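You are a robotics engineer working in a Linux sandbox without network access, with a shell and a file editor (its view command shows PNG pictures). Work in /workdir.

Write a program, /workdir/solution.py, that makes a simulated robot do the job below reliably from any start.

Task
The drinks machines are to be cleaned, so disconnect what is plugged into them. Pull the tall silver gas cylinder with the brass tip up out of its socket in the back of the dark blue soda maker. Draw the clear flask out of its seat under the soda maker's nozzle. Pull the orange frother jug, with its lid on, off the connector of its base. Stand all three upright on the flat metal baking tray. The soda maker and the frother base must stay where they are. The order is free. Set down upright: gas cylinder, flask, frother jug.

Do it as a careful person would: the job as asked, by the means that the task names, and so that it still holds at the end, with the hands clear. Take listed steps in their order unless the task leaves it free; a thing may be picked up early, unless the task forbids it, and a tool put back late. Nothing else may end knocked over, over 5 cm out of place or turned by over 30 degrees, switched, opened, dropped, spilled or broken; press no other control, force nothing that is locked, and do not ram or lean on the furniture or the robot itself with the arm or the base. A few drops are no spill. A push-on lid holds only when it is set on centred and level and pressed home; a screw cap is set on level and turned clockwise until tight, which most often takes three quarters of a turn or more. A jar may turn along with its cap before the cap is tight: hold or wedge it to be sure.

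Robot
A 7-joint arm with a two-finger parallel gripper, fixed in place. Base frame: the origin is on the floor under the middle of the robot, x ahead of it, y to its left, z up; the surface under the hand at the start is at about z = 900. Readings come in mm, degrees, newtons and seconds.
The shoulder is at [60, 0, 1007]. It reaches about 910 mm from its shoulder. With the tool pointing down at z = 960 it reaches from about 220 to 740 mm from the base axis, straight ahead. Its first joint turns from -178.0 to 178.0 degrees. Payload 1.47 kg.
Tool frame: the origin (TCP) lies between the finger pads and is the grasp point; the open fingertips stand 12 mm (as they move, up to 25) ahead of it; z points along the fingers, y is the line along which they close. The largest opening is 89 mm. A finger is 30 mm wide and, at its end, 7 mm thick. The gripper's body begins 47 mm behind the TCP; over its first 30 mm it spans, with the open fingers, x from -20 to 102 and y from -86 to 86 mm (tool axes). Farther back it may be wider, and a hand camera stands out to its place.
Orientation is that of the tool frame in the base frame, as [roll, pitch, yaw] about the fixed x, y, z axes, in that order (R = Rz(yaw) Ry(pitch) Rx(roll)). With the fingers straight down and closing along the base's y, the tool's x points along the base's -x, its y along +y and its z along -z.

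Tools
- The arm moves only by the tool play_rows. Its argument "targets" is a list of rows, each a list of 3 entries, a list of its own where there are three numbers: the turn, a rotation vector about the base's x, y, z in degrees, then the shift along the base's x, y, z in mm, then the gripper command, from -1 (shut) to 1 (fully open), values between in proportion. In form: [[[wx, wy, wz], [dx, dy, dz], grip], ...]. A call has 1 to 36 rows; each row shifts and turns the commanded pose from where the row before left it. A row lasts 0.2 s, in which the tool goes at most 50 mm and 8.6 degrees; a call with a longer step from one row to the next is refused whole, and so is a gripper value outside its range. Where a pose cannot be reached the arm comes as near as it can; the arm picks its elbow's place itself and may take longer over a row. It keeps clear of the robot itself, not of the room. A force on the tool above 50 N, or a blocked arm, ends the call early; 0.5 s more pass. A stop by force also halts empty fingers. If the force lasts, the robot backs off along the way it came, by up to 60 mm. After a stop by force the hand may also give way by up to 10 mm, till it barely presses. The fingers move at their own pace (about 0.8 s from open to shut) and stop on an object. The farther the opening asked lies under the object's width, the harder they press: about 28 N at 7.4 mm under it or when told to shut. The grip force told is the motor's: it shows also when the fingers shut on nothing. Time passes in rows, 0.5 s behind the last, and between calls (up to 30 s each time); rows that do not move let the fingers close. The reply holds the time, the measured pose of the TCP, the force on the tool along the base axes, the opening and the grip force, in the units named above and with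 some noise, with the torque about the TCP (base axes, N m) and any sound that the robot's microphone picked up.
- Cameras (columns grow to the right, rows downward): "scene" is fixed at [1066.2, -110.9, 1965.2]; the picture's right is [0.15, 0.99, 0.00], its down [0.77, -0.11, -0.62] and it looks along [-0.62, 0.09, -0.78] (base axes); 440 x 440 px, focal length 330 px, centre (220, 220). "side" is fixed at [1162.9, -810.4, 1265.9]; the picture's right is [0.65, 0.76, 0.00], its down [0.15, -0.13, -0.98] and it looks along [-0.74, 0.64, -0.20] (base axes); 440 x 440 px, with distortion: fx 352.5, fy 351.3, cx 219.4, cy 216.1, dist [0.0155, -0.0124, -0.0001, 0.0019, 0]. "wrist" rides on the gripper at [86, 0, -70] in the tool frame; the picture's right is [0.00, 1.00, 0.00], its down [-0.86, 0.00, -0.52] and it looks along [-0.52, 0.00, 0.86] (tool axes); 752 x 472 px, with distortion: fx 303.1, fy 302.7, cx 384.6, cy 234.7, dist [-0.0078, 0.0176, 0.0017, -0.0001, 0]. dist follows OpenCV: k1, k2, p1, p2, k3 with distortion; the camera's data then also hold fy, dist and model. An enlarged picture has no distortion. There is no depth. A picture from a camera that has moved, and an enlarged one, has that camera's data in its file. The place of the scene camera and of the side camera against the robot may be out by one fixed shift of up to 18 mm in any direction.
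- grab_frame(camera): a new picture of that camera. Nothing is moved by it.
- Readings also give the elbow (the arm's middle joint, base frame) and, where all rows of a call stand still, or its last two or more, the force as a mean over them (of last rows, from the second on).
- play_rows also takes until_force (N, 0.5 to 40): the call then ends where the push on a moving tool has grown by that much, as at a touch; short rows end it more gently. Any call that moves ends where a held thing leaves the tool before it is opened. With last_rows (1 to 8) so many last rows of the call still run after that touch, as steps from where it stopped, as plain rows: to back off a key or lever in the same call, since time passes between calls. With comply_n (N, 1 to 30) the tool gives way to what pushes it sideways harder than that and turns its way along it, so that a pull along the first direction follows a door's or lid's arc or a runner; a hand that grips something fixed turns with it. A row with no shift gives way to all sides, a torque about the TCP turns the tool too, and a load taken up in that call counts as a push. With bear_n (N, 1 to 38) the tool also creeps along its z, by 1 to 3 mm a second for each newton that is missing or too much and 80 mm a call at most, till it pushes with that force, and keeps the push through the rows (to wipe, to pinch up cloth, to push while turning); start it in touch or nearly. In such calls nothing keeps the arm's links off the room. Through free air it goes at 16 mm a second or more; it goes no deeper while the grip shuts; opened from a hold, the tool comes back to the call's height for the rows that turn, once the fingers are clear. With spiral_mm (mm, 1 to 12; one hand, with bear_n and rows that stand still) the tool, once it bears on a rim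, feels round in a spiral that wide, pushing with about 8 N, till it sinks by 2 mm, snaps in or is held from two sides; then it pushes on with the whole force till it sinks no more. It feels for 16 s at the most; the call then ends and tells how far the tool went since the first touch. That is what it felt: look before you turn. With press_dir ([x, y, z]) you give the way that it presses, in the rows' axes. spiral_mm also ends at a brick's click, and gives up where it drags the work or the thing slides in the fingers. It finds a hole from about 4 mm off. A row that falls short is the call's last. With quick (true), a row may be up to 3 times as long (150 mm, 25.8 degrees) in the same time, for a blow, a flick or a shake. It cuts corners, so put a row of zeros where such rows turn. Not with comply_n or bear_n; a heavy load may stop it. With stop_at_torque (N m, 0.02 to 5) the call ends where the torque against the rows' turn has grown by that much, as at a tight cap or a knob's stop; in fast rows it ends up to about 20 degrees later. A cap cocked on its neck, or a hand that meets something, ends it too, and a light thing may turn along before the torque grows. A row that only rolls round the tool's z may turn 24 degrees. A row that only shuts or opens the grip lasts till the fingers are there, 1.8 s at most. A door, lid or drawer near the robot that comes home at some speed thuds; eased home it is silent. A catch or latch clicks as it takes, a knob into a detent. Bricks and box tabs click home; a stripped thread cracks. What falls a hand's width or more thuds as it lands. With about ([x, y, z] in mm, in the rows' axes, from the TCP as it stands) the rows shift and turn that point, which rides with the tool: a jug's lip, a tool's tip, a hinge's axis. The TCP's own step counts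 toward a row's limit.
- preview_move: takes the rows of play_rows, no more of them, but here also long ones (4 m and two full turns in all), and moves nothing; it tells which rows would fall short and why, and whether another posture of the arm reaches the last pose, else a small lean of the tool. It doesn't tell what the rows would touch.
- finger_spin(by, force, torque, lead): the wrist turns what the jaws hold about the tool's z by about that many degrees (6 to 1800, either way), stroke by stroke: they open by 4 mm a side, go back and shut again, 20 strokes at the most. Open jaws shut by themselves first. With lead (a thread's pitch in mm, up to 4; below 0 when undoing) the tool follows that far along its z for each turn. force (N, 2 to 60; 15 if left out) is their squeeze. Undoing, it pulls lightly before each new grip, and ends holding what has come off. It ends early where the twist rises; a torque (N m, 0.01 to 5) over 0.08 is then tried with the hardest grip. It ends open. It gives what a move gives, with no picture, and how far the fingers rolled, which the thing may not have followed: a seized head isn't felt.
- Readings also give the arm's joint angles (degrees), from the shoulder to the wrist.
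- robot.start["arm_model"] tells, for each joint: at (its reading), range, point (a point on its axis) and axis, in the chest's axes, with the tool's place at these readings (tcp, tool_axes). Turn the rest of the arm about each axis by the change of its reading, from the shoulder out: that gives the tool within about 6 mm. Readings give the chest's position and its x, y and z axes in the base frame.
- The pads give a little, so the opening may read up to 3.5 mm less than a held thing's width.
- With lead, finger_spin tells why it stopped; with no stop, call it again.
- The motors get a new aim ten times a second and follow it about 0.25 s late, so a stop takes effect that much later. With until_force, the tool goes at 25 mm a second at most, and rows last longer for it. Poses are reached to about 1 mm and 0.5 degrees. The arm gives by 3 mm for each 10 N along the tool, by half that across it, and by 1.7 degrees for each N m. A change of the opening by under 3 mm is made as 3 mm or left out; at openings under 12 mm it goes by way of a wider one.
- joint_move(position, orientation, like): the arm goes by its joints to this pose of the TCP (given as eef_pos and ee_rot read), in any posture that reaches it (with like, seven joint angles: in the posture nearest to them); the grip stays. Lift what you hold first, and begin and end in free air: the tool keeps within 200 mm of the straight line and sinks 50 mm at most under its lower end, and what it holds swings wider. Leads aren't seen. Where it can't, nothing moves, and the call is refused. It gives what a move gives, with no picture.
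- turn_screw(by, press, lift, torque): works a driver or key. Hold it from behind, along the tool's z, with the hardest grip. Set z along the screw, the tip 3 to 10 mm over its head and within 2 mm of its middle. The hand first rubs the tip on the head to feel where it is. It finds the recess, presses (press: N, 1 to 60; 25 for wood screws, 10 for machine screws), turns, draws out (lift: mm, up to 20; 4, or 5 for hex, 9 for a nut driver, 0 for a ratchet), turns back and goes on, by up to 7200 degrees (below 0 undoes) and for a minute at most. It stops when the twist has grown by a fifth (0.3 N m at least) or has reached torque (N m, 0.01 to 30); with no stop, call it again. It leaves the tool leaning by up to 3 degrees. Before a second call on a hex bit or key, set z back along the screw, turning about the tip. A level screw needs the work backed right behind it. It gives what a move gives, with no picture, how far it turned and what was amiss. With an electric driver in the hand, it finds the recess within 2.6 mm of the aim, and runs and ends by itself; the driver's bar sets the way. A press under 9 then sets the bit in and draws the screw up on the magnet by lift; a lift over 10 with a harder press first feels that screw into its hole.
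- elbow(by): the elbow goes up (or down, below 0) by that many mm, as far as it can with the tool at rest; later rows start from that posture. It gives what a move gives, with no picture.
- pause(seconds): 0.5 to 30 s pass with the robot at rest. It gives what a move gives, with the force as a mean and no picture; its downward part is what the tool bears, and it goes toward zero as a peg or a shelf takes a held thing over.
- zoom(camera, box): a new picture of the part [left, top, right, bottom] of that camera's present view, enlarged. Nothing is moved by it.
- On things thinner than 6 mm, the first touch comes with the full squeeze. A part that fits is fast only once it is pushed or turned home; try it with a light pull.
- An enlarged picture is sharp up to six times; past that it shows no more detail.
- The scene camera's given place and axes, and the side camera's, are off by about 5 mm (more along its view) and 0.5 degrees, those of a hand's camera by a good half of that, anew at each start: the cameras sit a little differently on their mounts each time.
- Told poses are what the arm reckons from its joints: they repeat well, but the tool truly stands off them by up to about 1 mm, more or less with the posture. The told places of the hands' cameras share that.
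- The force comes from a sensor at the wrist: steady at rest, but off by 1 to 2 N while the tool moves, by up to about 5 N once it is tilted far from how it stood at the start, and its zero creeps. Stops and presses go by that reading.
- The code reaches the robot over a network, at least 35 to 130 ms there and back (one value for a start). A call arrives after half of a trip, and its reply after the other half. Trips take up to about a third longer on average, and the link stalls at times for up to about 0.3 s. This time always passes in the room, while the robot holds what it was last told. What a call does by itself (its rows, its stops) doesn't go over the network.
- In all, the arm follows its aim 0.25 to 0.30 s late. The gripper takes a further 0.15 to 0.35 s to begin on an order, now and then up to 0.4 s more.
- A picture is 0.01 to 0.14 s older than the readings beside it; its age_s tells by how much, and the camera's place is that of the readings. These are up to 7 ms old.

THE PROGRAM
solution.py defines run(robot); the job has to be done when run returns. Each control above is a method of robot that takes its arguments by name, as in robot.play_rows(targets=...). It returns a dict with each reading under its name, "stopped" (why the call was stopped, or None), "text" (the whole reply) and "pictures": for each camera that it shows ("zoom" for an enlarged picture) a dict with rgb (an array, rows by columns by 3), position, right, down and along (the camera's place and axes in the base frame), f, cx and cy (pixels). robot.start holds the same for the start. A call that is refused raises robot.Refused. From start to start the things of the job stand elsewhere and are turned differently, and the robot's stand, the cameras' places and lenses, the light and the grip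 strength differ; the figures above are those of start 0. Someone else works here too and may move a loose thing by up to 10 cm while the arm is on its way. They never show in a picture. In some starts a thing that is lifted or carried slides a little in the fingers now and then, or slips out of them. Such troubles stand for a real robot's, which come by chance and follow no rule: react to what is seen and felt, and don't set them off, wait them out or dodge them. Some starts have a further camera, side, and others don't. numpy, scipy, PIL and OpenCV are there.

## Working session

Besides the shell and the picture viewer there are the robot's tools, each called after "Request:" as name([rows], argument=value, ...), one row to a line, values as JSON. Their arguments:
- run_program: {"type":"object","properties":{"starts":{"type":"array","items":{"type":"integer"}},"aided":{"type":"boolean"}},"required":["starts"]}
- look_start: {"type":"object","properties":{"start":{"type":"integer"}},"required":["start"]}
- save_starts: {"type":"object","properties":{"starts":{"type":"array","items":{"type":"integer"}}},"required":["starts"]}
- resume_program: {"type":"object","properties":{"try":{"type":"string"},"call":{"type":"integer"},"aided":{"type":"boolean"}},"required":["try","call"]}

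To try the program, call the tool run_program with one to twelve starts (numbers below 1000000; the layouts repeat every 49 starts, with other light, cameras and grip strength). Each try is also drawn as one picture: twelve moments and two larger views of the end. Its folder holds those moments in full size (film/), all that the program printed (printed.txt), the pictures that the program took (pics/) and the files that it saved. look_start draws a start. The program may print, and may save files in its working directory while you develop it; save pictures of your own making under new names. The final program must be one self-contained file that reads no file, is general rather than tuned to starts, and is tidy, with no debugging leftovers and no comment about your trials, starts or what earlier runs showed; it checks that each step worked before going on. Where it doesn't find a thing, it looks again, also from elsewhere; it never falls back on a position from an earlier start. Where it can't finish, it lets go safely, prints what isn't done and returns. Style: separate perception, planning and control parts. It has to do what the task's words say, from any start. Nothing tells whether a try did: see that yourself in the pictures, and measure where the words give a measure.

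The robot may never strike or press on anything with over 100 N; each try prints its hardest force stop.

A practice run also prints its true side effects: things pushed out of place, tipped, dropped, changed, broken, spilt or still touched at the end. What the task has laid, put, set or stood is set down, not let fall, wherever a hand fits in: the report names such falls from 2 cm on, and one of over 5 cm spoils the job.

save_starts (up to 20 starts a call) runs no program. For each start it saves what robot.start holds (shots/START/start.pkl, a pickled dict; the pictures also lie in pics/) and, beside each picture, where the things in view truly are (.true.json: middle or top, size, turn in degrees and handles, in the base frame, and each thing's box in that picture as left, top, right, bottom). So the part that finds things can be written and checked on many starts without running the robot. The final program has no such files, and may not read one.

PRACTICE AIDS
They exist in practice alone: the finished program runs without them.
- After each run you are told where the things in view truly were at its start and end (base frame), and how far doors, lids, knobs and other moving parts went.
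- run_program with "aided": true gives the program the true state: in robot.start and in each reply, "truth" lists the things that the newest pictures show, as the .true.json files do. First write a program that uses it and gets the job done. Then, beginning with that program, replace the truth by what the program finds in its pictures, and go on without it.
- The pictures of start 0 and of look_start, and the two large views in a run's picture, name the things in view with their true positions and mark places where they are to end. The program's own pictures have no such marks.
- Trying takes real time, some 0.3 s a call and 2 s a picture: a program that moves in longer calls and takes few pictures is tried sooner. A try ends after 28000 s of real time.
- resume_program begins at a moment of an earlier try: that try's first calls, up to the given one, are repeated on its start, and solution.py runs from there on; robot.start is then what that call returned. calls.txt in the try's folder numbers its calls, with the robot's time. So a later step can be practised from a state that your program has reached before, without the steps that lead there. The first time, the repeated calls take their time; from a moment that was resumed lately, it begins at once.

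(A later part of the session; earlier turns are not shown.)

View /workdir/runs/019_start5/film.png

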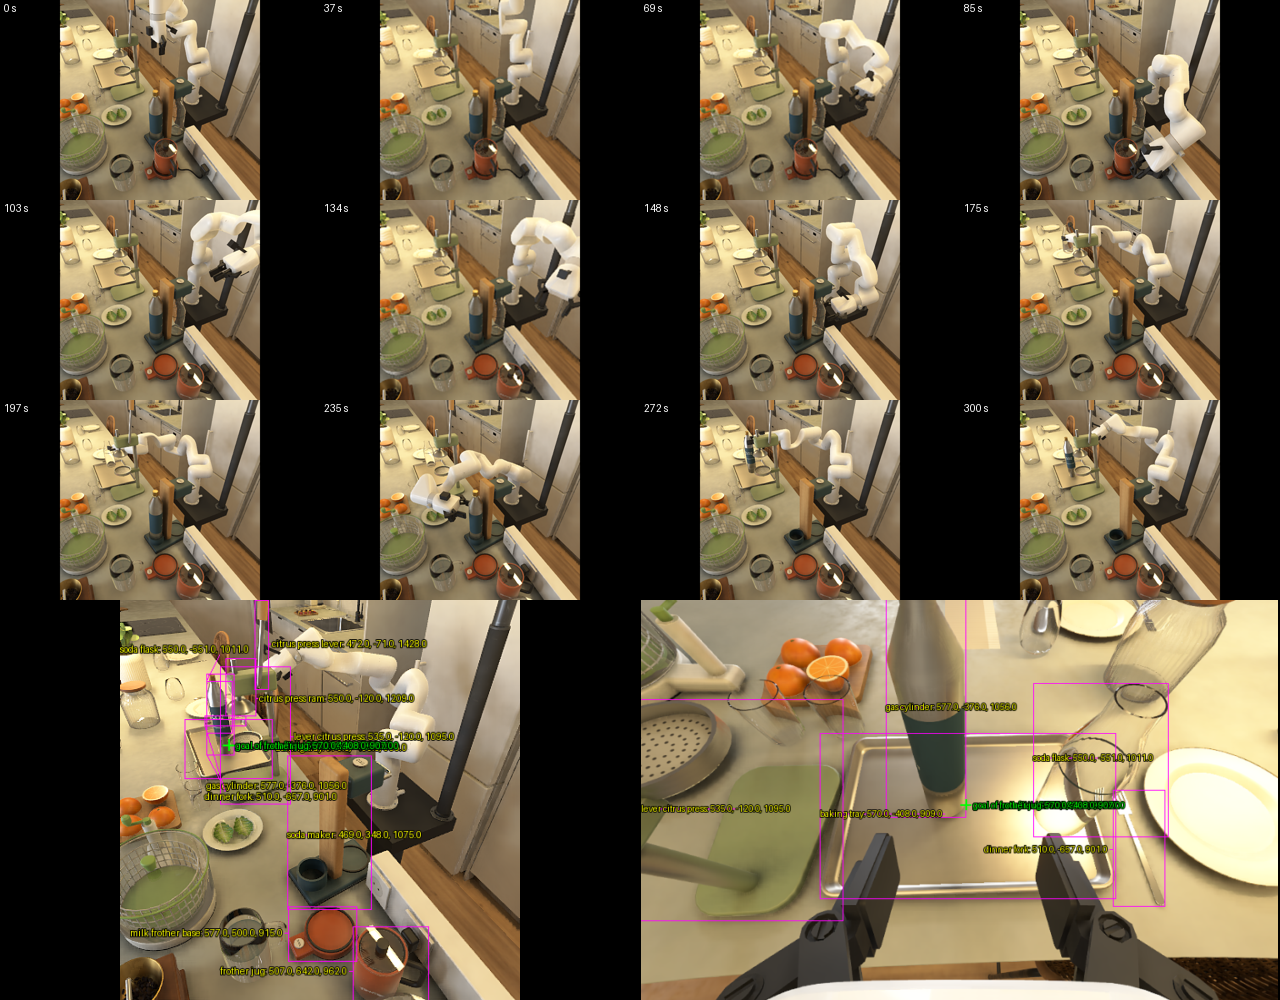

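```bash
cd /workdir && wc -l dev/src/*.py && cat dev/src/a_head.py && cat dev/src/d_ctl.py
```

```text
   136 dev/src/a_head.py
   417 dev/src/b_see.py
   774 dev/src/c_plan.py
   363 dev/src/d_ctl.py
   254 dev/src/old_plan.py
    13 dev/src/x_1.py
    78 dev/src/x_ctl.py
    66 dev/src/x_dev.py
    78 dev/src/x_grasp.py
    83 dev/src/x_log.py
    65 dev/src/x_survey.py
    11 dev/src/x_truth.py
  2338 total
"""Takes the gas cylinder, the flask and the frother jug off their machines and stands them on the baking tray.

The file has four parts: what the things look like, perception, planning and control.
Lengths are in mm, angles in degrees, forces in newtons, all in the robot's base frame.
"""
from collections import Counter, deque, namedtuple
from dataclasses import dataclass, replace
from functools import cache, cached_property
from itertools import islice, product

import cv2
import numpy as np
from scipy.spatial import ConvexHull
from scipy.spatial.transform import Rotation

TABLE = 900.0
UP = np.array([0.0, 0.0, 1.0])


def heading(deg):
    """Level unit vector(s) at an angle from the base's x."""
    angle = np.radians(deg)
    return np.stack([np.cos(angle), np.sin(angle), np.zeros_like(angle)], axis=-1)


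def bearing(vector):
    return np.degrees(np.arctan2(vector[..., 1], vector[..., 0]))


def wrapped(deg):
    return (deg + 180) % 360 - 180


def turn(vector_deg):
    return Rotation.from_rotvec(vector_deg, degrees=True).as_matrix()


def turn_between(a, b):
    """Rotation vector (base axes) that takes orientation a to b."""
    m = b @ np.swapaxes(a, -1, -2)
    axis = m[..., (2, 0, 1), (1, 2, 0)] - m[..., (1, 2, 0), (2, 0, 1)]
    sine = np.sqrt((axis * axis).sum(axis=-1, keepdims=True)) + 1e-12
    return axis / sine * np.degrees(np.arctan2(sine, np.einsum("...ii", m)[..., None] - 1))


# =============================================================================
# The things: solid parts in each thing's own frame (u ahead, v to its left, z up from its foot)
# =============================================================================

Box = namedtuple("Box", "u half_widths z corner bevel colour")
Round = namedtuple("Round", "u v profile colour")
Rod = namedtuple("Rod", "start end radius colour")

# A part without a colour is room to keep out of, not something to be seen.
SHAPES = {
    "soda maker": [
        Box((-163, 55), (62, 62), (0, 2), 0.5, 0.5, "black"),
        Box((-163, 55), (62, 62), (0, 20), 8, 7, "dark blue"),
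        Box((-83, -53), (36, 36), (20, 350), 7, 7, "wood"),
        Box((-52, 42), (40, 40), (272, 325), 10, 10, "dark blue"),
        Box((-52, 43), (40, 40), (266, 272), 1, 1, None),
        Round(0, 0, ((325, 15.5), (331, 15.5)), "white"),
        Round(0, 0, ((266, 24), (272, 24)), "black"),
        Rod((42, -25, 290), (67, -25, 290), 4.5, "metal"),
        Rod((42, 25, 290), (67, 25, 290), 4.5, "metal"),
        Rod((70, -22, 290), (70, 22, 290), 4.5, "metal"),
        Round(-123, 0, ((20, 38), (60, 38)), "dark blue")],
    "gas cylinder": [
        Round(0, 0, ((0, 30), (80, 30)), "metal"),
        Round(0, 0, ((80, 30), (200, 30)), "dark blue"),
        Round(0, 0, ((200, 30), (241, 30), (275, 12)), "metal"),
        Round(0, 0, ((275, 12), (285, 12)), "metal"),
        Round(0, 0, ((285, 11), (305, 11)), "brass")],
    "flask": [
        Round(0, 0, ((0, 36), (5, 40), (141, 40), (193, 21)), "clear"),
        Round(0, 0, ((193, 21), (215, 21)), "clear")],
    "frother jug": [
        Round(0, 0, ((0, 45.5), (124, 46)), "orange"),
        Round(0, 0, ((124, 42), (127, 42)), "smoked"),
        Round(0, 0, ((130, 10), (147, 10)), "black"),
        Rod((82, 0, 42), (82, 0, 102), 4.5, "black"),
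        Rod((46, 0, 108), (76, 0, 108), 4.5, "black"),
        Rod((46, 0, 36), (76, 0, 36), 4.5, "black")],
    "frother base": [
        Round(0, 0, ((0, 57), (19, 57), (23, 54)), "orange"),
        Round(0, 0, ((23, 52), (24, 52)), "black")],
    "tray": [
        Box((-135, 135), (195, 195), (16, 18), 20, 1, "hollow"),
        Box((-122, 122), (182, 182), (1.5, 2.5), 10, 0.5, "metal")],
    "citrus press": [
        Box((-113, 113), (62, 82), (11, 17), 33, 2, "green"),
        Round(-77, 0, ((20, 12), (330, 12)), "metal"),
        Box((-95, -32), (15, 15), (151, 172), 4, 4, "green"),
        Box((-99, 37), (27, 27), (330, 390), 10, 10, "green"),
        Round(15, 0, ((313, 8), (430, 8)), "metal"),
        Round(15, 0, ((287, 45), (313, 20)), "metal"),
        Round(15, 0, ((150, 35), (183, 54)), "metal"),
        Rod((-35, 25, 360), (-35, 50, 360), 7, "metal"),
        Rod((-36, 50, 360), (-60, 50, 535), 6, "metal"),
        Rod((-60, 50, 535), (-75, 50, 630), 12, "wood")]}

# Where a thing sits in its machine's frame.
SEATS = {"gas cylinder": (-123, 0, 20), "flask": (0, 0, 20), "frother jug": (0, 0, 24)}
TRAY_FLOOR, TRAY_HALF = 3.0, np.array([122.0, 182.0])


@dataclass(frozen=True)
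class Thing:
    name: str
    x: float
    y: float
    yaw: float = 0.0
    foot: float = TABLE
    seated: tuple = ()

    @property
    def origin(self):
        return np.array([self.x, self.y, self.foot])

    def place(self, local):
        """Points of the thing's own frame in the base frame."""
        return np.asarray(local, float) @ turn(UP * self.yaw).T + self.origin

    def local(self, points):
        return (points - self.origin) @ turn(UP * self.yaw)

    def members(self):
        """The thing itself and what sits in it."""
        return [replace(self, seated=())] + [self.member(name) for name in self.seated]

    def member(self, name):
        x, y, foot = self.place(SEATS[name])
        return Thing(name, x, y, self.yaw, foot)

    def moved(self, shift, spin=0.0):
        return replace(self, x=self.x + shift[0], y=self.y + shift[1], foot=self.foot + shift[2], yaw=self.yaw + spin)
# =============================================================================
# Control
# =============================================================================

FREE_PACE, LEG_PACE, FINE_PACE, TOUCH_PACE = 44.0, 18.0, 5.0, 3.5
BUMP = 6.0


class Setback(Exception):
    """A step didn't go as planned."""


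class Driver:
    """The robot's readings and its plain motions."""

    FULL_OPENING = 89.0

    def __init__(self, robot):
        self.robot, self.grip = robot, 1.0
        self._read(robot.start)

    def _read(self, reply):
        self.q, self.pos = np.array(reply["joint angles"]), np.array(reply["eef_pos"])
        self.rot = Rotation.from_euler("xyz", reply["ee_rot"], degrees=True).as_matrix()
        self.force, self.width = np.array(reply["ft_force"]), reply["gripper_width"]
        return reply.get("stopped")

    def _call(self, control, **arguments):
        try:
            return self._read(getattr(self.robot, control)(**arguments))
        except self.robot.Refused as refusal:
            raise Setback(refusal) from None

    def move(self, move, pace, guard=None):
        """Makes a straight move, eased in and out, or an elbow swing. Tells why it was stopped, if it was."""
        if move[6]:
            return self._call("elbow", by=float(move[6]))
        count = max(2, int(np.ceil(1.35 * move_length(move * [1, 1, 1, 1.4, 1.4, 1.4, 1]) / pace)))
        times = (np.arange(count) + 0.5) / count
        shares = np.minimum(1, 4 * np.minimum(times, 1 - times))
        for part in np.array_split(shares / shares.sum(), 1 + (count - 1) // 36):
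            rows = [[(share * move[3:6]).tolist(), (share * move[:3]).tolist(), self.grip] for share in part]
            stopped = self._call("play_rows", targets=rows, **({"until_force": guard} if guard else {}))
            if stopped:
                return stopped
        return None

    def fingers(self, opening):
        self.grip = 2 * opening / self.FULL_OPENING - 1
        self._call("play_rows", targets=3 * [[[0, 0, 0], [0, 0, 0], self.grip]])

    def steady_force(self):
        self._call("pause", seconds=0.5)
        return self.force

    def picture(self, camera):
        return self.robot.grab_frame(camera=camera)["pictures"][camera]


@dataclass
class Load:
    """A thing in the hand: how it was grasped, what it came from, and the ways back there and away from there."""

    grasp: Work
    source: Thing
    way_off: list
    trail: list
    weight: float = 0.0
    carry: Plan = None

    @property
    def name(self):
        return self.grasp.thing.name


class Job:
    """Takes one step after another, each chosen by what is known of the things at that moment."""

    BODIES = (Thing("tray", 0, 0), Thing("citrus press", 0, 0), Thing("soda maker", 0, 0, seated=("flask", "gas cylinder")),
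              Thing("frother base", 0, 0, seated=("frother jug",)))
    STEPS, TRIES = 70, 6

    def __init__(self, robot):
        self.driver, self.arm, self.rng = Driver(robot), Arm(robot.start), np.random.default_rng(0)
        self.tracker, self.planner = Tracker(), Planner(self.arm, self.rng)
        self.load, self.way_out, self.sought = None, [], list(self.BODIES)
        self.tries, self.viewpoints, self.checked = Counter(), [], False
        self.cameras = sorted(robot.start["pictures"])
        self.search([self.view(camera, robot.start["pictures"][camera]) for camera in self.cameras])

    def run(self):
        for _ in range(self.STEPS):
            try:
                if not self.step():
                    break
            except Setback as setback:
                print(f"Setback: {setback}.")
        self.let_go_safely()
        left = [name for name in HOLDS if not self.on_tray(name)]
        print(f"Not done: {', '.join(left)} not stood on the tray." if left else "All three things stand on the tray.")

    def step(self):
        """Does what comes next. False when nothing is left that can be done."""
        self.get_clear()
        due = [name for name in HOLDS if self.tracker.holder(name) and not self.on_tray(name) and self.tries[name] < self.TRIES]
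        due.sort(key=lambda name: self.tries[name] // 2)
        if self.load:
            self.deliver()
        elif self.sought:
            self.look_around()
        elif "tray" not in self.tracker.things:
            return False
        elif due and not self.tracker.close_views["tray"] and self.tries["tray"] < 2:
            self.tries["tray"] += 1
            self.inspect("tray")
        elif due and not self.tracker.well_known(due[0]):
            self.tries[due[0]] += 0.25
            self.inspect(self.tracker.holder(due[0]).name)
        elif due:
            self.tries[due[0]] += 1
            self.fetch(due[0])
        elif not self.checked:
            self.checked = True
            self.inspect("tray")
        else:
            return False
        return True

    def on_tray(self, name):
        things = self.tracker.things
        return name in things and "tray" in things and floor_left(things["tray"], things[name]).min() > -3

    def obstacles(self):
        return self.tracker.members(without="tray")

    def hand(self):
        return loaded_hand(self.load.grasp) if self.load else hand_spheres(max(self.driver.width, 20))

    # Looking

    def view(self, camera, picture=None):
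        return View(camera, picture or self.driver.picture(camera), self.arm.bulk(self.driver.q, self.hand()))

    def search(self, views):
        self.sought = [thing for thing in self.sought if not self.tracker.find(thing, views)]
        self.take_in(views)

    def take_in(self, views):
        """Updates what is known from the views, and gives the names of the things that have been moved."""
        reports = [self.tracker.update(view) for view in views]
        self.planner.blocks = surroundings(self.arm, self.tracker.things)
        return [name for report in reports for name, verdict in report.items() if verdict == "moved"]

    def watch(self, cameras=("scene", "wrist")):
        return self.take_in([self.view(camera) for camera in cameras])

    def look_at(self, target, distances):
        """Brings the hand camera to a new place from which it sees the target."""
        things, hand = self.obstacles(), self.hand()
        others = [thing for thing in things if np.linalg.norm((thing.origin - target)[:2]) > 135]
        plan = self.planner.plan(self.driver.q, self.planner.looks(target, distances, things, others, hand, self.viewpoints[-2:]), things, hand)
        if not plan:
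            raise Setback("no way to a place to look from")
        self.travel(plan)
        self.viewpoints.append(self.driver.pos + self.driver.rot @ CAMERA_PLACE)

    def inspect(self, name):
        middle = {"soda maker": (-55, 0, 200), "frother base": (0, 0, 70), "gas cylinder": (0, 0, 150)}.get(name, (0, 0, 60))
        self.look_at(self.tracker.things[name].place(middle), (290, 470))

    def look_around(self):
        """Looks for the things not yet found from another place, keeping off the counter while a tall one is among them."""
        self.tries["search"] += 1
        if self.tries["search"] > self.TRIES:
            print(f"Not found: {', '.join(thing.name for thing in self.sought)}.")
            self.sought, self.tries["search"] = [], 0
            return
        self.look_at(np.array([520, (-350, 350, 0)[self.tries["search"] % 3], TABLE + 100]), (450, 750))
        self.search([self.view(camera) for camera in self.cameras])

    # Moving

    def go(self, stop, pace, guard=None):
        """Moves to a stop, and checks that the hand got there and still has what it held."""
        driver = self.driver
        move = moves_through(driver.pos, driver.rot, [stop])[0]
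        if self.load:
            self.load.trail.append(Stop(driver.pos, driver.rot, -stop.rise))
        stopped = driver.move(move, pace, guard) if stop.rise or move_length(move) > 3 else None
        self.check_load()
        if stopped:
            raise Setback(stopped.split(";")[0])
        if move_length(move_between(driver.pos, driver.rot, stop.pos, stop.rot)) > 15:
            raise Setback("the arm fell short of a pose")

    def shifted(self, shift):
        return Stop(self.driver.pos + shift, self.driver.rot, 0)

    def travel(self, plan):
        """Follows a plan's way through free room, checking at each stop that the rest can still be made, and looks at its end."""
        while plan.way:
            if not self.planner.still_free(self.driver.q, plan, self.obstacles(), self.hand()):
                raise Setback("the planned way is no longer free")
            stop, plan = plan.way[0], plan._replace(way=plan.way[1:])
            self.go(stop, FREE_PACE)
        self.watch_still()

    def watch_still(self):
        moved = self.watch()
        if moved:
            raise Setback(f"the {moved[0]} has been moved")

    def go_in(self, stop, pace):
        """Makes a leg toward the work, and keeps its beginning as a stop of the way out."""
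        if move_length(move_between(self.driver.pos, self.driver.rot, stop.pos, stop.rot)) > 4:
            self.way_out.insert(0, self.shifted(0))
            self.go(stop, pace, BUMP)
            self.watch_still()

    def get_clear(self):
        """Leaves the work by its way out, and draws away from whatever is still too near."""
        while self.way_out:
            self.go(self.way_out.pop(0), LEG_PACE, BUMP)
        space = self.planner.free_space(self.obstacles(), self.hand())
        wanted = MARGIN - 5 + 2 * max((self.tracker.doubt(name) for name in ("citrus press", "soda maker") if name in self.tracker.things), default=10)
        if space.clearance(self.driver.q)[0] < min(wanted, 35):
            self.go(self.shifted(self.planner.escape(self.driver.q, space)), LEG_PACE, BUMP)

    # Taking and setting down

    def check_load(self):
        """Notes it when the fingers have shut on nothing: near its place the load is taken to be back there, else it is sought."""
        if not self.load or self.driver.width > 5:
            return
        load, self.load = self.load, None
        self.driver.fingers(load.grasp.opening)
        if np.linalg.norm((self.driver.pos - load.grasp.pos)[:2]) < 15:
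            self.tracker.relocate(load.source)
            self.way_out = list(load.way_off)
        else:
            self.sought.append(Thing(load.name, 0, 0))
        raise Setback(f"the {load.name} slipped out of the fingers")

    def fetch(self, name):
        """Takes a thing off its place and brings it out into free room."""
        source, others = self.tracker.holder(name), [thing for thing in self.obstacles() if thing.name != name]
        self.planner.variety, self.checked = max(1, self.tries[name] - 1), False
        plans = self.planner.transfer(self.driver.q, source if source.name == name else source.member(name), self.tracker.things["tray"], others)
        if not plans:
            raise Setback(f"no way found to bring the {name} to the tray")
        plan, carry = plans
        self.driver.fingers(plan.work.opening)
        self.travel(plan)
        for leg, pace in zip(plan.legs, (LEG_PACE, LEG_PACE, FINE_PACE)):
            now = self.tracker.holder(name)
            if np.linalg.norm(following(plan.work, source, now).pos - plan.work.pos) > 10 or abs(now.yaw - source.yaw) > 5:
                raise Setback(f"the {name} isn't where it was taken to be")
            self.go_in(following(leg, source, now), pace)
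        thing = now if now.name == name else now.member(name)
        self.grip(plan.work._replace(pos=self.driver.pos, rot=self.driver.rot, thing=thing))
        self.load.carry = carry
        self.draw_out([following(leg, source, now) for leg in plan.legs[LEGS_IN:]])

    def grip(self, grasp):
        name, unloaded = grasp.thing.name, self.driver.steady_force()
        self.driver.fingers(0)
        if not -7 < self.driver.width - grasp.hold.width < 5:
            self.driver.fingers(grasp.opening)
            self.tracker.relocate(self.tracker.holder(name))
            raise Setback(f"the fingers didn't close on the {name}")
        self.load, self.way_out = Load(grasp, self.tracker.holder(name), self.way_out, [], unloaded[2]), []
        self.tracker.take(name)

    def draw_out(self, legs):
        """Lifts the load off its seat and takes it out along the legs; what snags is put back."""
        load, expected = self.load, WEIGHTS[self.load.name]
        self.way_out = list(legs)
        try:
            self.go(self.way_out.pop(0), FINE_PACE, min(38, expected + 7 * self.tries[load.name]))
            load.weight -= self.driver.steady_force()[2]
            if load.weight > 1.5 * expected + 3:
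                raise Setback(f"more than the {load.name} hangs on the hand")
            if load.weight < 0.5 * expected:
                raise Setback(f"the {load.name} hasn't come off its seat")
            self.go(self.way_out.pop(0), LEG_PACE, BUMP)
            self.go(self.way_out.pop(0), LEG_PACE)
        except Setback:
            if self.load:
                self.put_back()
            raise

    def put_back(self):
        """Takes the load back the way it came and lets go of it there."""
        load, trail = self.load, self.load.trail[::-1]
        try:
            for stop in trail[:-1]:
                self.go(stop, LEG_PACE, BUMP)
        finally:
            if self.load:
                self.lower(self.driver.pos[2] - load.grasp.pos[2] + 5)
                self.release(load.way_off)
                self.tracker.relocate(load.source)

    def lower(self, depth):
        """Lowers the load, by `depth` at most, till what is under it bears its weight. Tells whether that happened."""
        driver, bottom = self.driver, self.driver.pos[2] - depth
        hanging, borne = driver.steady_force()[2], 0.0
        for _ in range(30):
            if borne > min(self.load.weight, WEIGHTS[self.load.name]) + 1 or driver.pos[2] < bottom + 1:
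                break
            if borne < 0.5 and not driver.move(shift_by(UP * (bottom - driver.pos[2])), TOUCH_PACE, 2.5):
                return False
            driver.move(shift_by(-0.8 * UP), TOUCH_PACE)
            borne = driver.steady_force()[2] - hanging
        return borne > 0.5

    def release(self, way_out):
        self.driver.fingers(self.load.grasp.opening)
        self.load, self.way_out = None, list(way_out)

    def deliver(self):
        """Carries the load to the tray and stands it there."""
        load, tray = self.load, self.tracker.things["tray"]
        plan, load.carry = load.carry, None
        self.tries[load.name] += 0.5 * (not plan)
        if self.tries[load.name] > self.TRIES + 3:
            return self.put_back()
        if not plan or not self.planner.still_free(self.driver.q, plan, self.obstacles(), self.hand()) or floor_left(tray, plan.work.thing).min() < 12:
            self.planner.variety = max(1, self.tries[load.name] - 1)
            plan = self.planner.carry(self.driver.q, load.grasp, tray, self.obstacles())
        if not plan:
            raise Setback(f"no way found to bring the {load.name} to the tray")
        self.travel(plan)
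        for leg in plan.legs[:LEGS_IN - 1]:
            self.go_in(leg, LEG_PACE)
        self.way_out.insert(0, self.shifted(0))
        touched = self.lower(self.driver.pos[2] - plan.work.pos[2] + 8)
        self.check_load()
        if not touched:
            raise Setback(f"the {load.name} didn't touch down on the tray's floor")
        self.watch_still()
        thing = load.grasp.thing.moved(0 * UP, bearing(self.driver.rot[:, 2]) - bearing(load.grasp.rot[:, 2]))
        thing = thing.moved((self.driver.pos - following(load.grasp, load.grasp.thing, thing).pos) * [1, 1, 0] + UP * (TABLE + TRAY_FLOOR - thing.foot))
        if floor_left(self.tracker.things["tray"], thing).min() < 3:
            raise Setback("the tray isn't where it was taken to be")
        lift = self.driver.pos - plan.work.pos
        self.release([leg._replace(pos=leg.pos + lift) for leg in plan.legs[LEGS_IN:]])
        self.tracker.put(thing, 4, 4)
        self.get_clear()
        self.watch()

    def let_go_safely(self):
        for _ in range(4):
            try:
                if self.load:
                    self.put_back()
                return self.get_clear()
            except Setback as setback:
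                print(f"Setback: {setback}.")


def run(robot):
    Job(robot).run()
```

```bash
cd /workdir && grep -v "see " runs/019_start5/printed.txt | cut -c1-220 | tail -70
```

```text
 #74 pause  t187.4 [538.2, -528.8, 1036.1] F [0.3, 1.5, 0.6] T [0.14, 0.0, -0.02] w 76.0 26.6  
 #75 rows2 [ 0  0 -1] [0 0 0]  t188.4 [537.9, -528.7, 1035.8] F [0.6, 0.2, 1.9] T [0.03, -0.02, -0.04] w 76.0 27.1  
 #76 pause  t189.5 [538.0, -528.7, 1035.8] F [0.5, -0.2, 2.6] T [0.05, -0.01, -0.02] w 76.0 27.1  
   HELD [ 12.  -0. -20.] tilt 11 yaw -73
 #79 rows3 [0 0 0] [0 0 0]  t191.8 [537.9, -528.7, 1034.8] F [0.6, -0.4, -0.2] T [-0.02, -0.01, -0.06] w 88.6 0.0  
 #80 rows4 [-15  37   8] [0 0 0]  t194.1 [523.3, -492.6, 1042.5] F [0.6, -0.3, 0.1] T [0.02, 0.01, -0.06] w 88.6 0.1  
 #81 rows5 [-9 10 53] [0 0 3]  t197.0 [513.8, -482.4, 1095.2] F [0.2, -0.3, -0.6] T [-0.08, -0.04, -0.01] w 88.6 0.0  
== fetch gas cylinder [589s]
  PLAN 14 goals mm [ 543.  351. 1115.] az132 p-0dn o70 c190 3s
  PLAN 42 goals mmmm [ 561. -377. 1098.] az2 p-0dn o70 c32 2s
  PLAN 2 goals mmmmmmmmemm [ 543.  351. 1115.] az132 p-0 o70 c158 7s
  PLAN 43 goals mmm [ 596. -376. 1098.] az2 p-0 o70 c23 2s
  PLAN 0 goals None None 0s
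  CHOSEN ('[ 543.  351. 1115.] az132 p-0dn o70 c190', 544, '[ 561. -377. 1098.] az2 p-0dn o70 c32', 384) 19s
 #84 rows3 [0 0 0] [0 0 0]  t217.4 [513.7, -482.4, 1095.2] F [0.3, -0.4, -0.3] T [-0.03, -0.03, -0.02] w 69.5 0.0  
 #85 rows21 [-331  565   60] [29 77  7]  t222.3 [183.3, 83.6, 1155.8] F [0.6, -0.4, 0.0] T [0.04, 0.06, -0.07] w 69.5 0.0  
 #86 rows21 [411 207  14] [ 88  41 -65]  t227.3 [594.5, 289.5, 1169.9] F [-0.1, -0.1, 0.4] T [-0.07, -0.02, -0.02] w 69.5 0.0  
 #89 rows5 [  0   1 -55] [0 0 0]  t231.0 [594.1, 290.0, 1114.6] F [0.0, -0.4, 0.8] T [-0.12, -0.04, -0.02] w 69.5 0.0  
 #92 rows9 [-25  31   0] [ 0  0 20]  t234.8 [569.6, 321.8, 1115.1] F [0.3, -0.3, 0.5] T [-0.06, -0.05, 0.01] w 69.5 0.1  
 #95 rows11 [-27  29   0] [0 0 0]  t238.9 [543.9, 349.8, 1114.1] F [2.9, -0.7, -0.2] T [-0.04, -0.06, 0.08] w 69.1 0.0  
== grip [709s]
 #98 pause  t241.2 [543.7, 349.8, 1114.4] F [2.8, -0.8, -0.8] T [-0.02, -0.07, 0.06] w 69.5 0.1  
 #99 rows3 [0 0 0] [0 0 0]  t243.1 [543.0, 350.5, 1114.9] F [-1.3, -0.8, 0.0] T [0.0, 0.06, -0.02] w 59.8 28.0  
 #100 rows17 [ 0  1 62] [0 0 0]  t247.1 [542.8, 350.6, 1177.2] F [-0.1, -0.2, -9.1] T [-0.07, -0.05, -0.03] w 59.8 27.9  
 #101 pause  t248.2 [542.8, 350.6, 1177.2] F [-0.2, -0.4, -9.0] T [-0.08, -0.07, -0.06] w 59.8 27.7  
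 #102 rows3 [ 31 -11   0] [ 0  0 -7]  t250.4 [574.4, 338.1, 1176.4] F [-3.9, -3.2, -8.2] T [-0.7, 0.71, 0.17] w 60.5 28.5  
 #103 rows19 [  0   2 178] [  1  -2 -44]  t254.8 [574.4, 341.8, 1354.5] F [0.5, 0.0, -9.0] T [-0.14, 0.04, 0.07] w 59.8 27.2  
== deliver [753s]
 #104 rows6 [ -4 106 156] [  0   2 -21]  t256.9 [570.4, 449.2, 1509.1] F [0.1, 0.5, -8.7] T [-0.12, 0.09, 0.02] w 59.0 26.0  
 #105 rows13 [-214 -328  144] [ 0  0 10]  t260.3 [356.8, 118.7, 1655.1] F [0.0, -0.2, -8.6] T [-0.16, 0.06, 0.01] w 59.0 25.9  
   DEV 11mm part1.0 dq [5, -1, -1, -1, -4, -1, 1] q0 [54.5, 16.8, -24.5, 54.7, 62.9, 32.7, 128.8] mv [-214.3, -328.3, 144.4, 0.2, 0.2, 10.1, 0.0]
 #106 rows16 [  39 -492 -165] [  0   0 -58]  t264.3 [394.7, -373.1, 1489.6] F [0.5, -0.3, -9.2] T [-0.03, 0.1, 0.06] w 59.0 26.3  
 #107 rows9 [ 167   -4 -235] [  0   0 -11]  t267.6 [561.4, -376.3, 1255.7] F [0.3, -0.1, -9.1] T [-0.02, 0.1, 0.02] w 59.0 26.1  
   HELD [  9.   1. -89.] tilt 2 yaw 152
 #110 rows6 [  0   0 -73] [0 0 0]  t271.9 [560.8, -376.8, 1182.5] F [0.1, 0.0, -8.8] T [-0.01, 0.16, 0.01] w 59.0 26.2  
   HELD [  9.   1. -88.] tilt 2 yaw 151
== lower [804s]
 #113 pause  t273.6 [560.7, -376.9, 1182.6] F [0.1, 0.1, -8.8] T [0.0, 0.16, -0.01] w 59.0 25.8  
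 #114 rows36 [  0   0 -93] [0 0 0]  t277.8 [561.0, -376.7, 1145.7] F [0.8, -0.4, -5.1] T [-0.05, 0.06, 0.03] w 59.0 26.1 STOP stopped in row 18: the force on the tool changed by as much as was asked; the commanded pose n
 #115 rows2 [ 0  0 -1] [0 0 0]  t278.8 [561.0, -376.6, 1145.7] F [1.0, -0.3, -5.1] T [-0.05, 0.05, 0.01] w 59.0 26.2  
 #116 pause  t279.9 [561.0, -376.6, 1145.7] F [0.8, -0.2, -5.2] T [-0.05, 0.01, 0.0] w 59.0 26.2  
 #117 rows2 [ 0  0 -1] [0 0 0]  t280.9 [561.4, -376.4, 1145.7] F [1.3, -0.4, -2.0] T [-0.01, 0.06, 0.06] w 59.0 26.0  
 #118 pause  t282.0 [561.3, -376.5, 1145.7] F [1.2, -0.5, -0.9] T [0.0, 0.02, 0.06] w 59.0 25.9  
 #119 rows2 [ 0  0 -1] [0 0 0]  t283.1 [561.5, -376.4, 1145.7] F [1.2, -0.5, 2.1] T [0.0, 0.05, 0.05] w 59.0 26.5  
 #120 pause  t284.2 [561.5, -376.5, 1145.7] F [1.4, -0.4, 2.5] T [0.01, 0.06, 0.05] w 59.0 26.3  
   HELD [  9.   0. -89.] tilt 2 yaw 152
 #123 rows3 [0 0 0] [0 0 0]  t287.7 [561.9, -376.6, 1144.7] F [0.3, -0.3, -0.1] T [0.0, -0.02, 0.05] w 69.5 0.0  
 #124 rows4 [-40  -1   1] [0 0 0]  t290.0 [520.8, -377.5, 1143.9] F [0.3, -0.5, 0.2] T [-0.01, 0.03, 0.07] w 69.5 0.0  
 #125 rows2 [-16   3  17] [0 0 0]  t291.6 [504.2, -375.0, 1160.0] F [0.3, 0.1, 0.1] T [0.0, -0.01, -0.01] w 69.5 0.0  
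== fetch frother jug [860s]
  PLAN 0 goals None None 0s
  CHOSEN None 0s
Setback: no way found to bring the frother jug to the tray.
== fetch frother jug [860s]
  PLAN 0 goals None None 0s
  CHOSEN None 0s
Setback: no way found to bring the frother jug to the tray.
== fetch frother jug [860s]
  PLAN 0 goals None None 0s
  CHOSEN None 0s
Setback: no way found to bring the frother jug to the tray.
== fetch frother jug [860s]
  PLAN 0 goals None None 0s
  CHOSEN None 0s
Setback: no way found to bring the frother jug to the tray.
== inspect tray [860s]
  PLAN 66 goals m  0s
 #128 rows31 [-103  -29  -12] [-173   -1   46]  t300.1 [402.2, -403.6, 1148.7] F [0.3, -0.2, -0.1] T [0.01, 0.0, 0.01] w 69.5 0.2  
Not done: frother jug not stood on the tray.
END 880s                                                                                                                                                                                                                    
```

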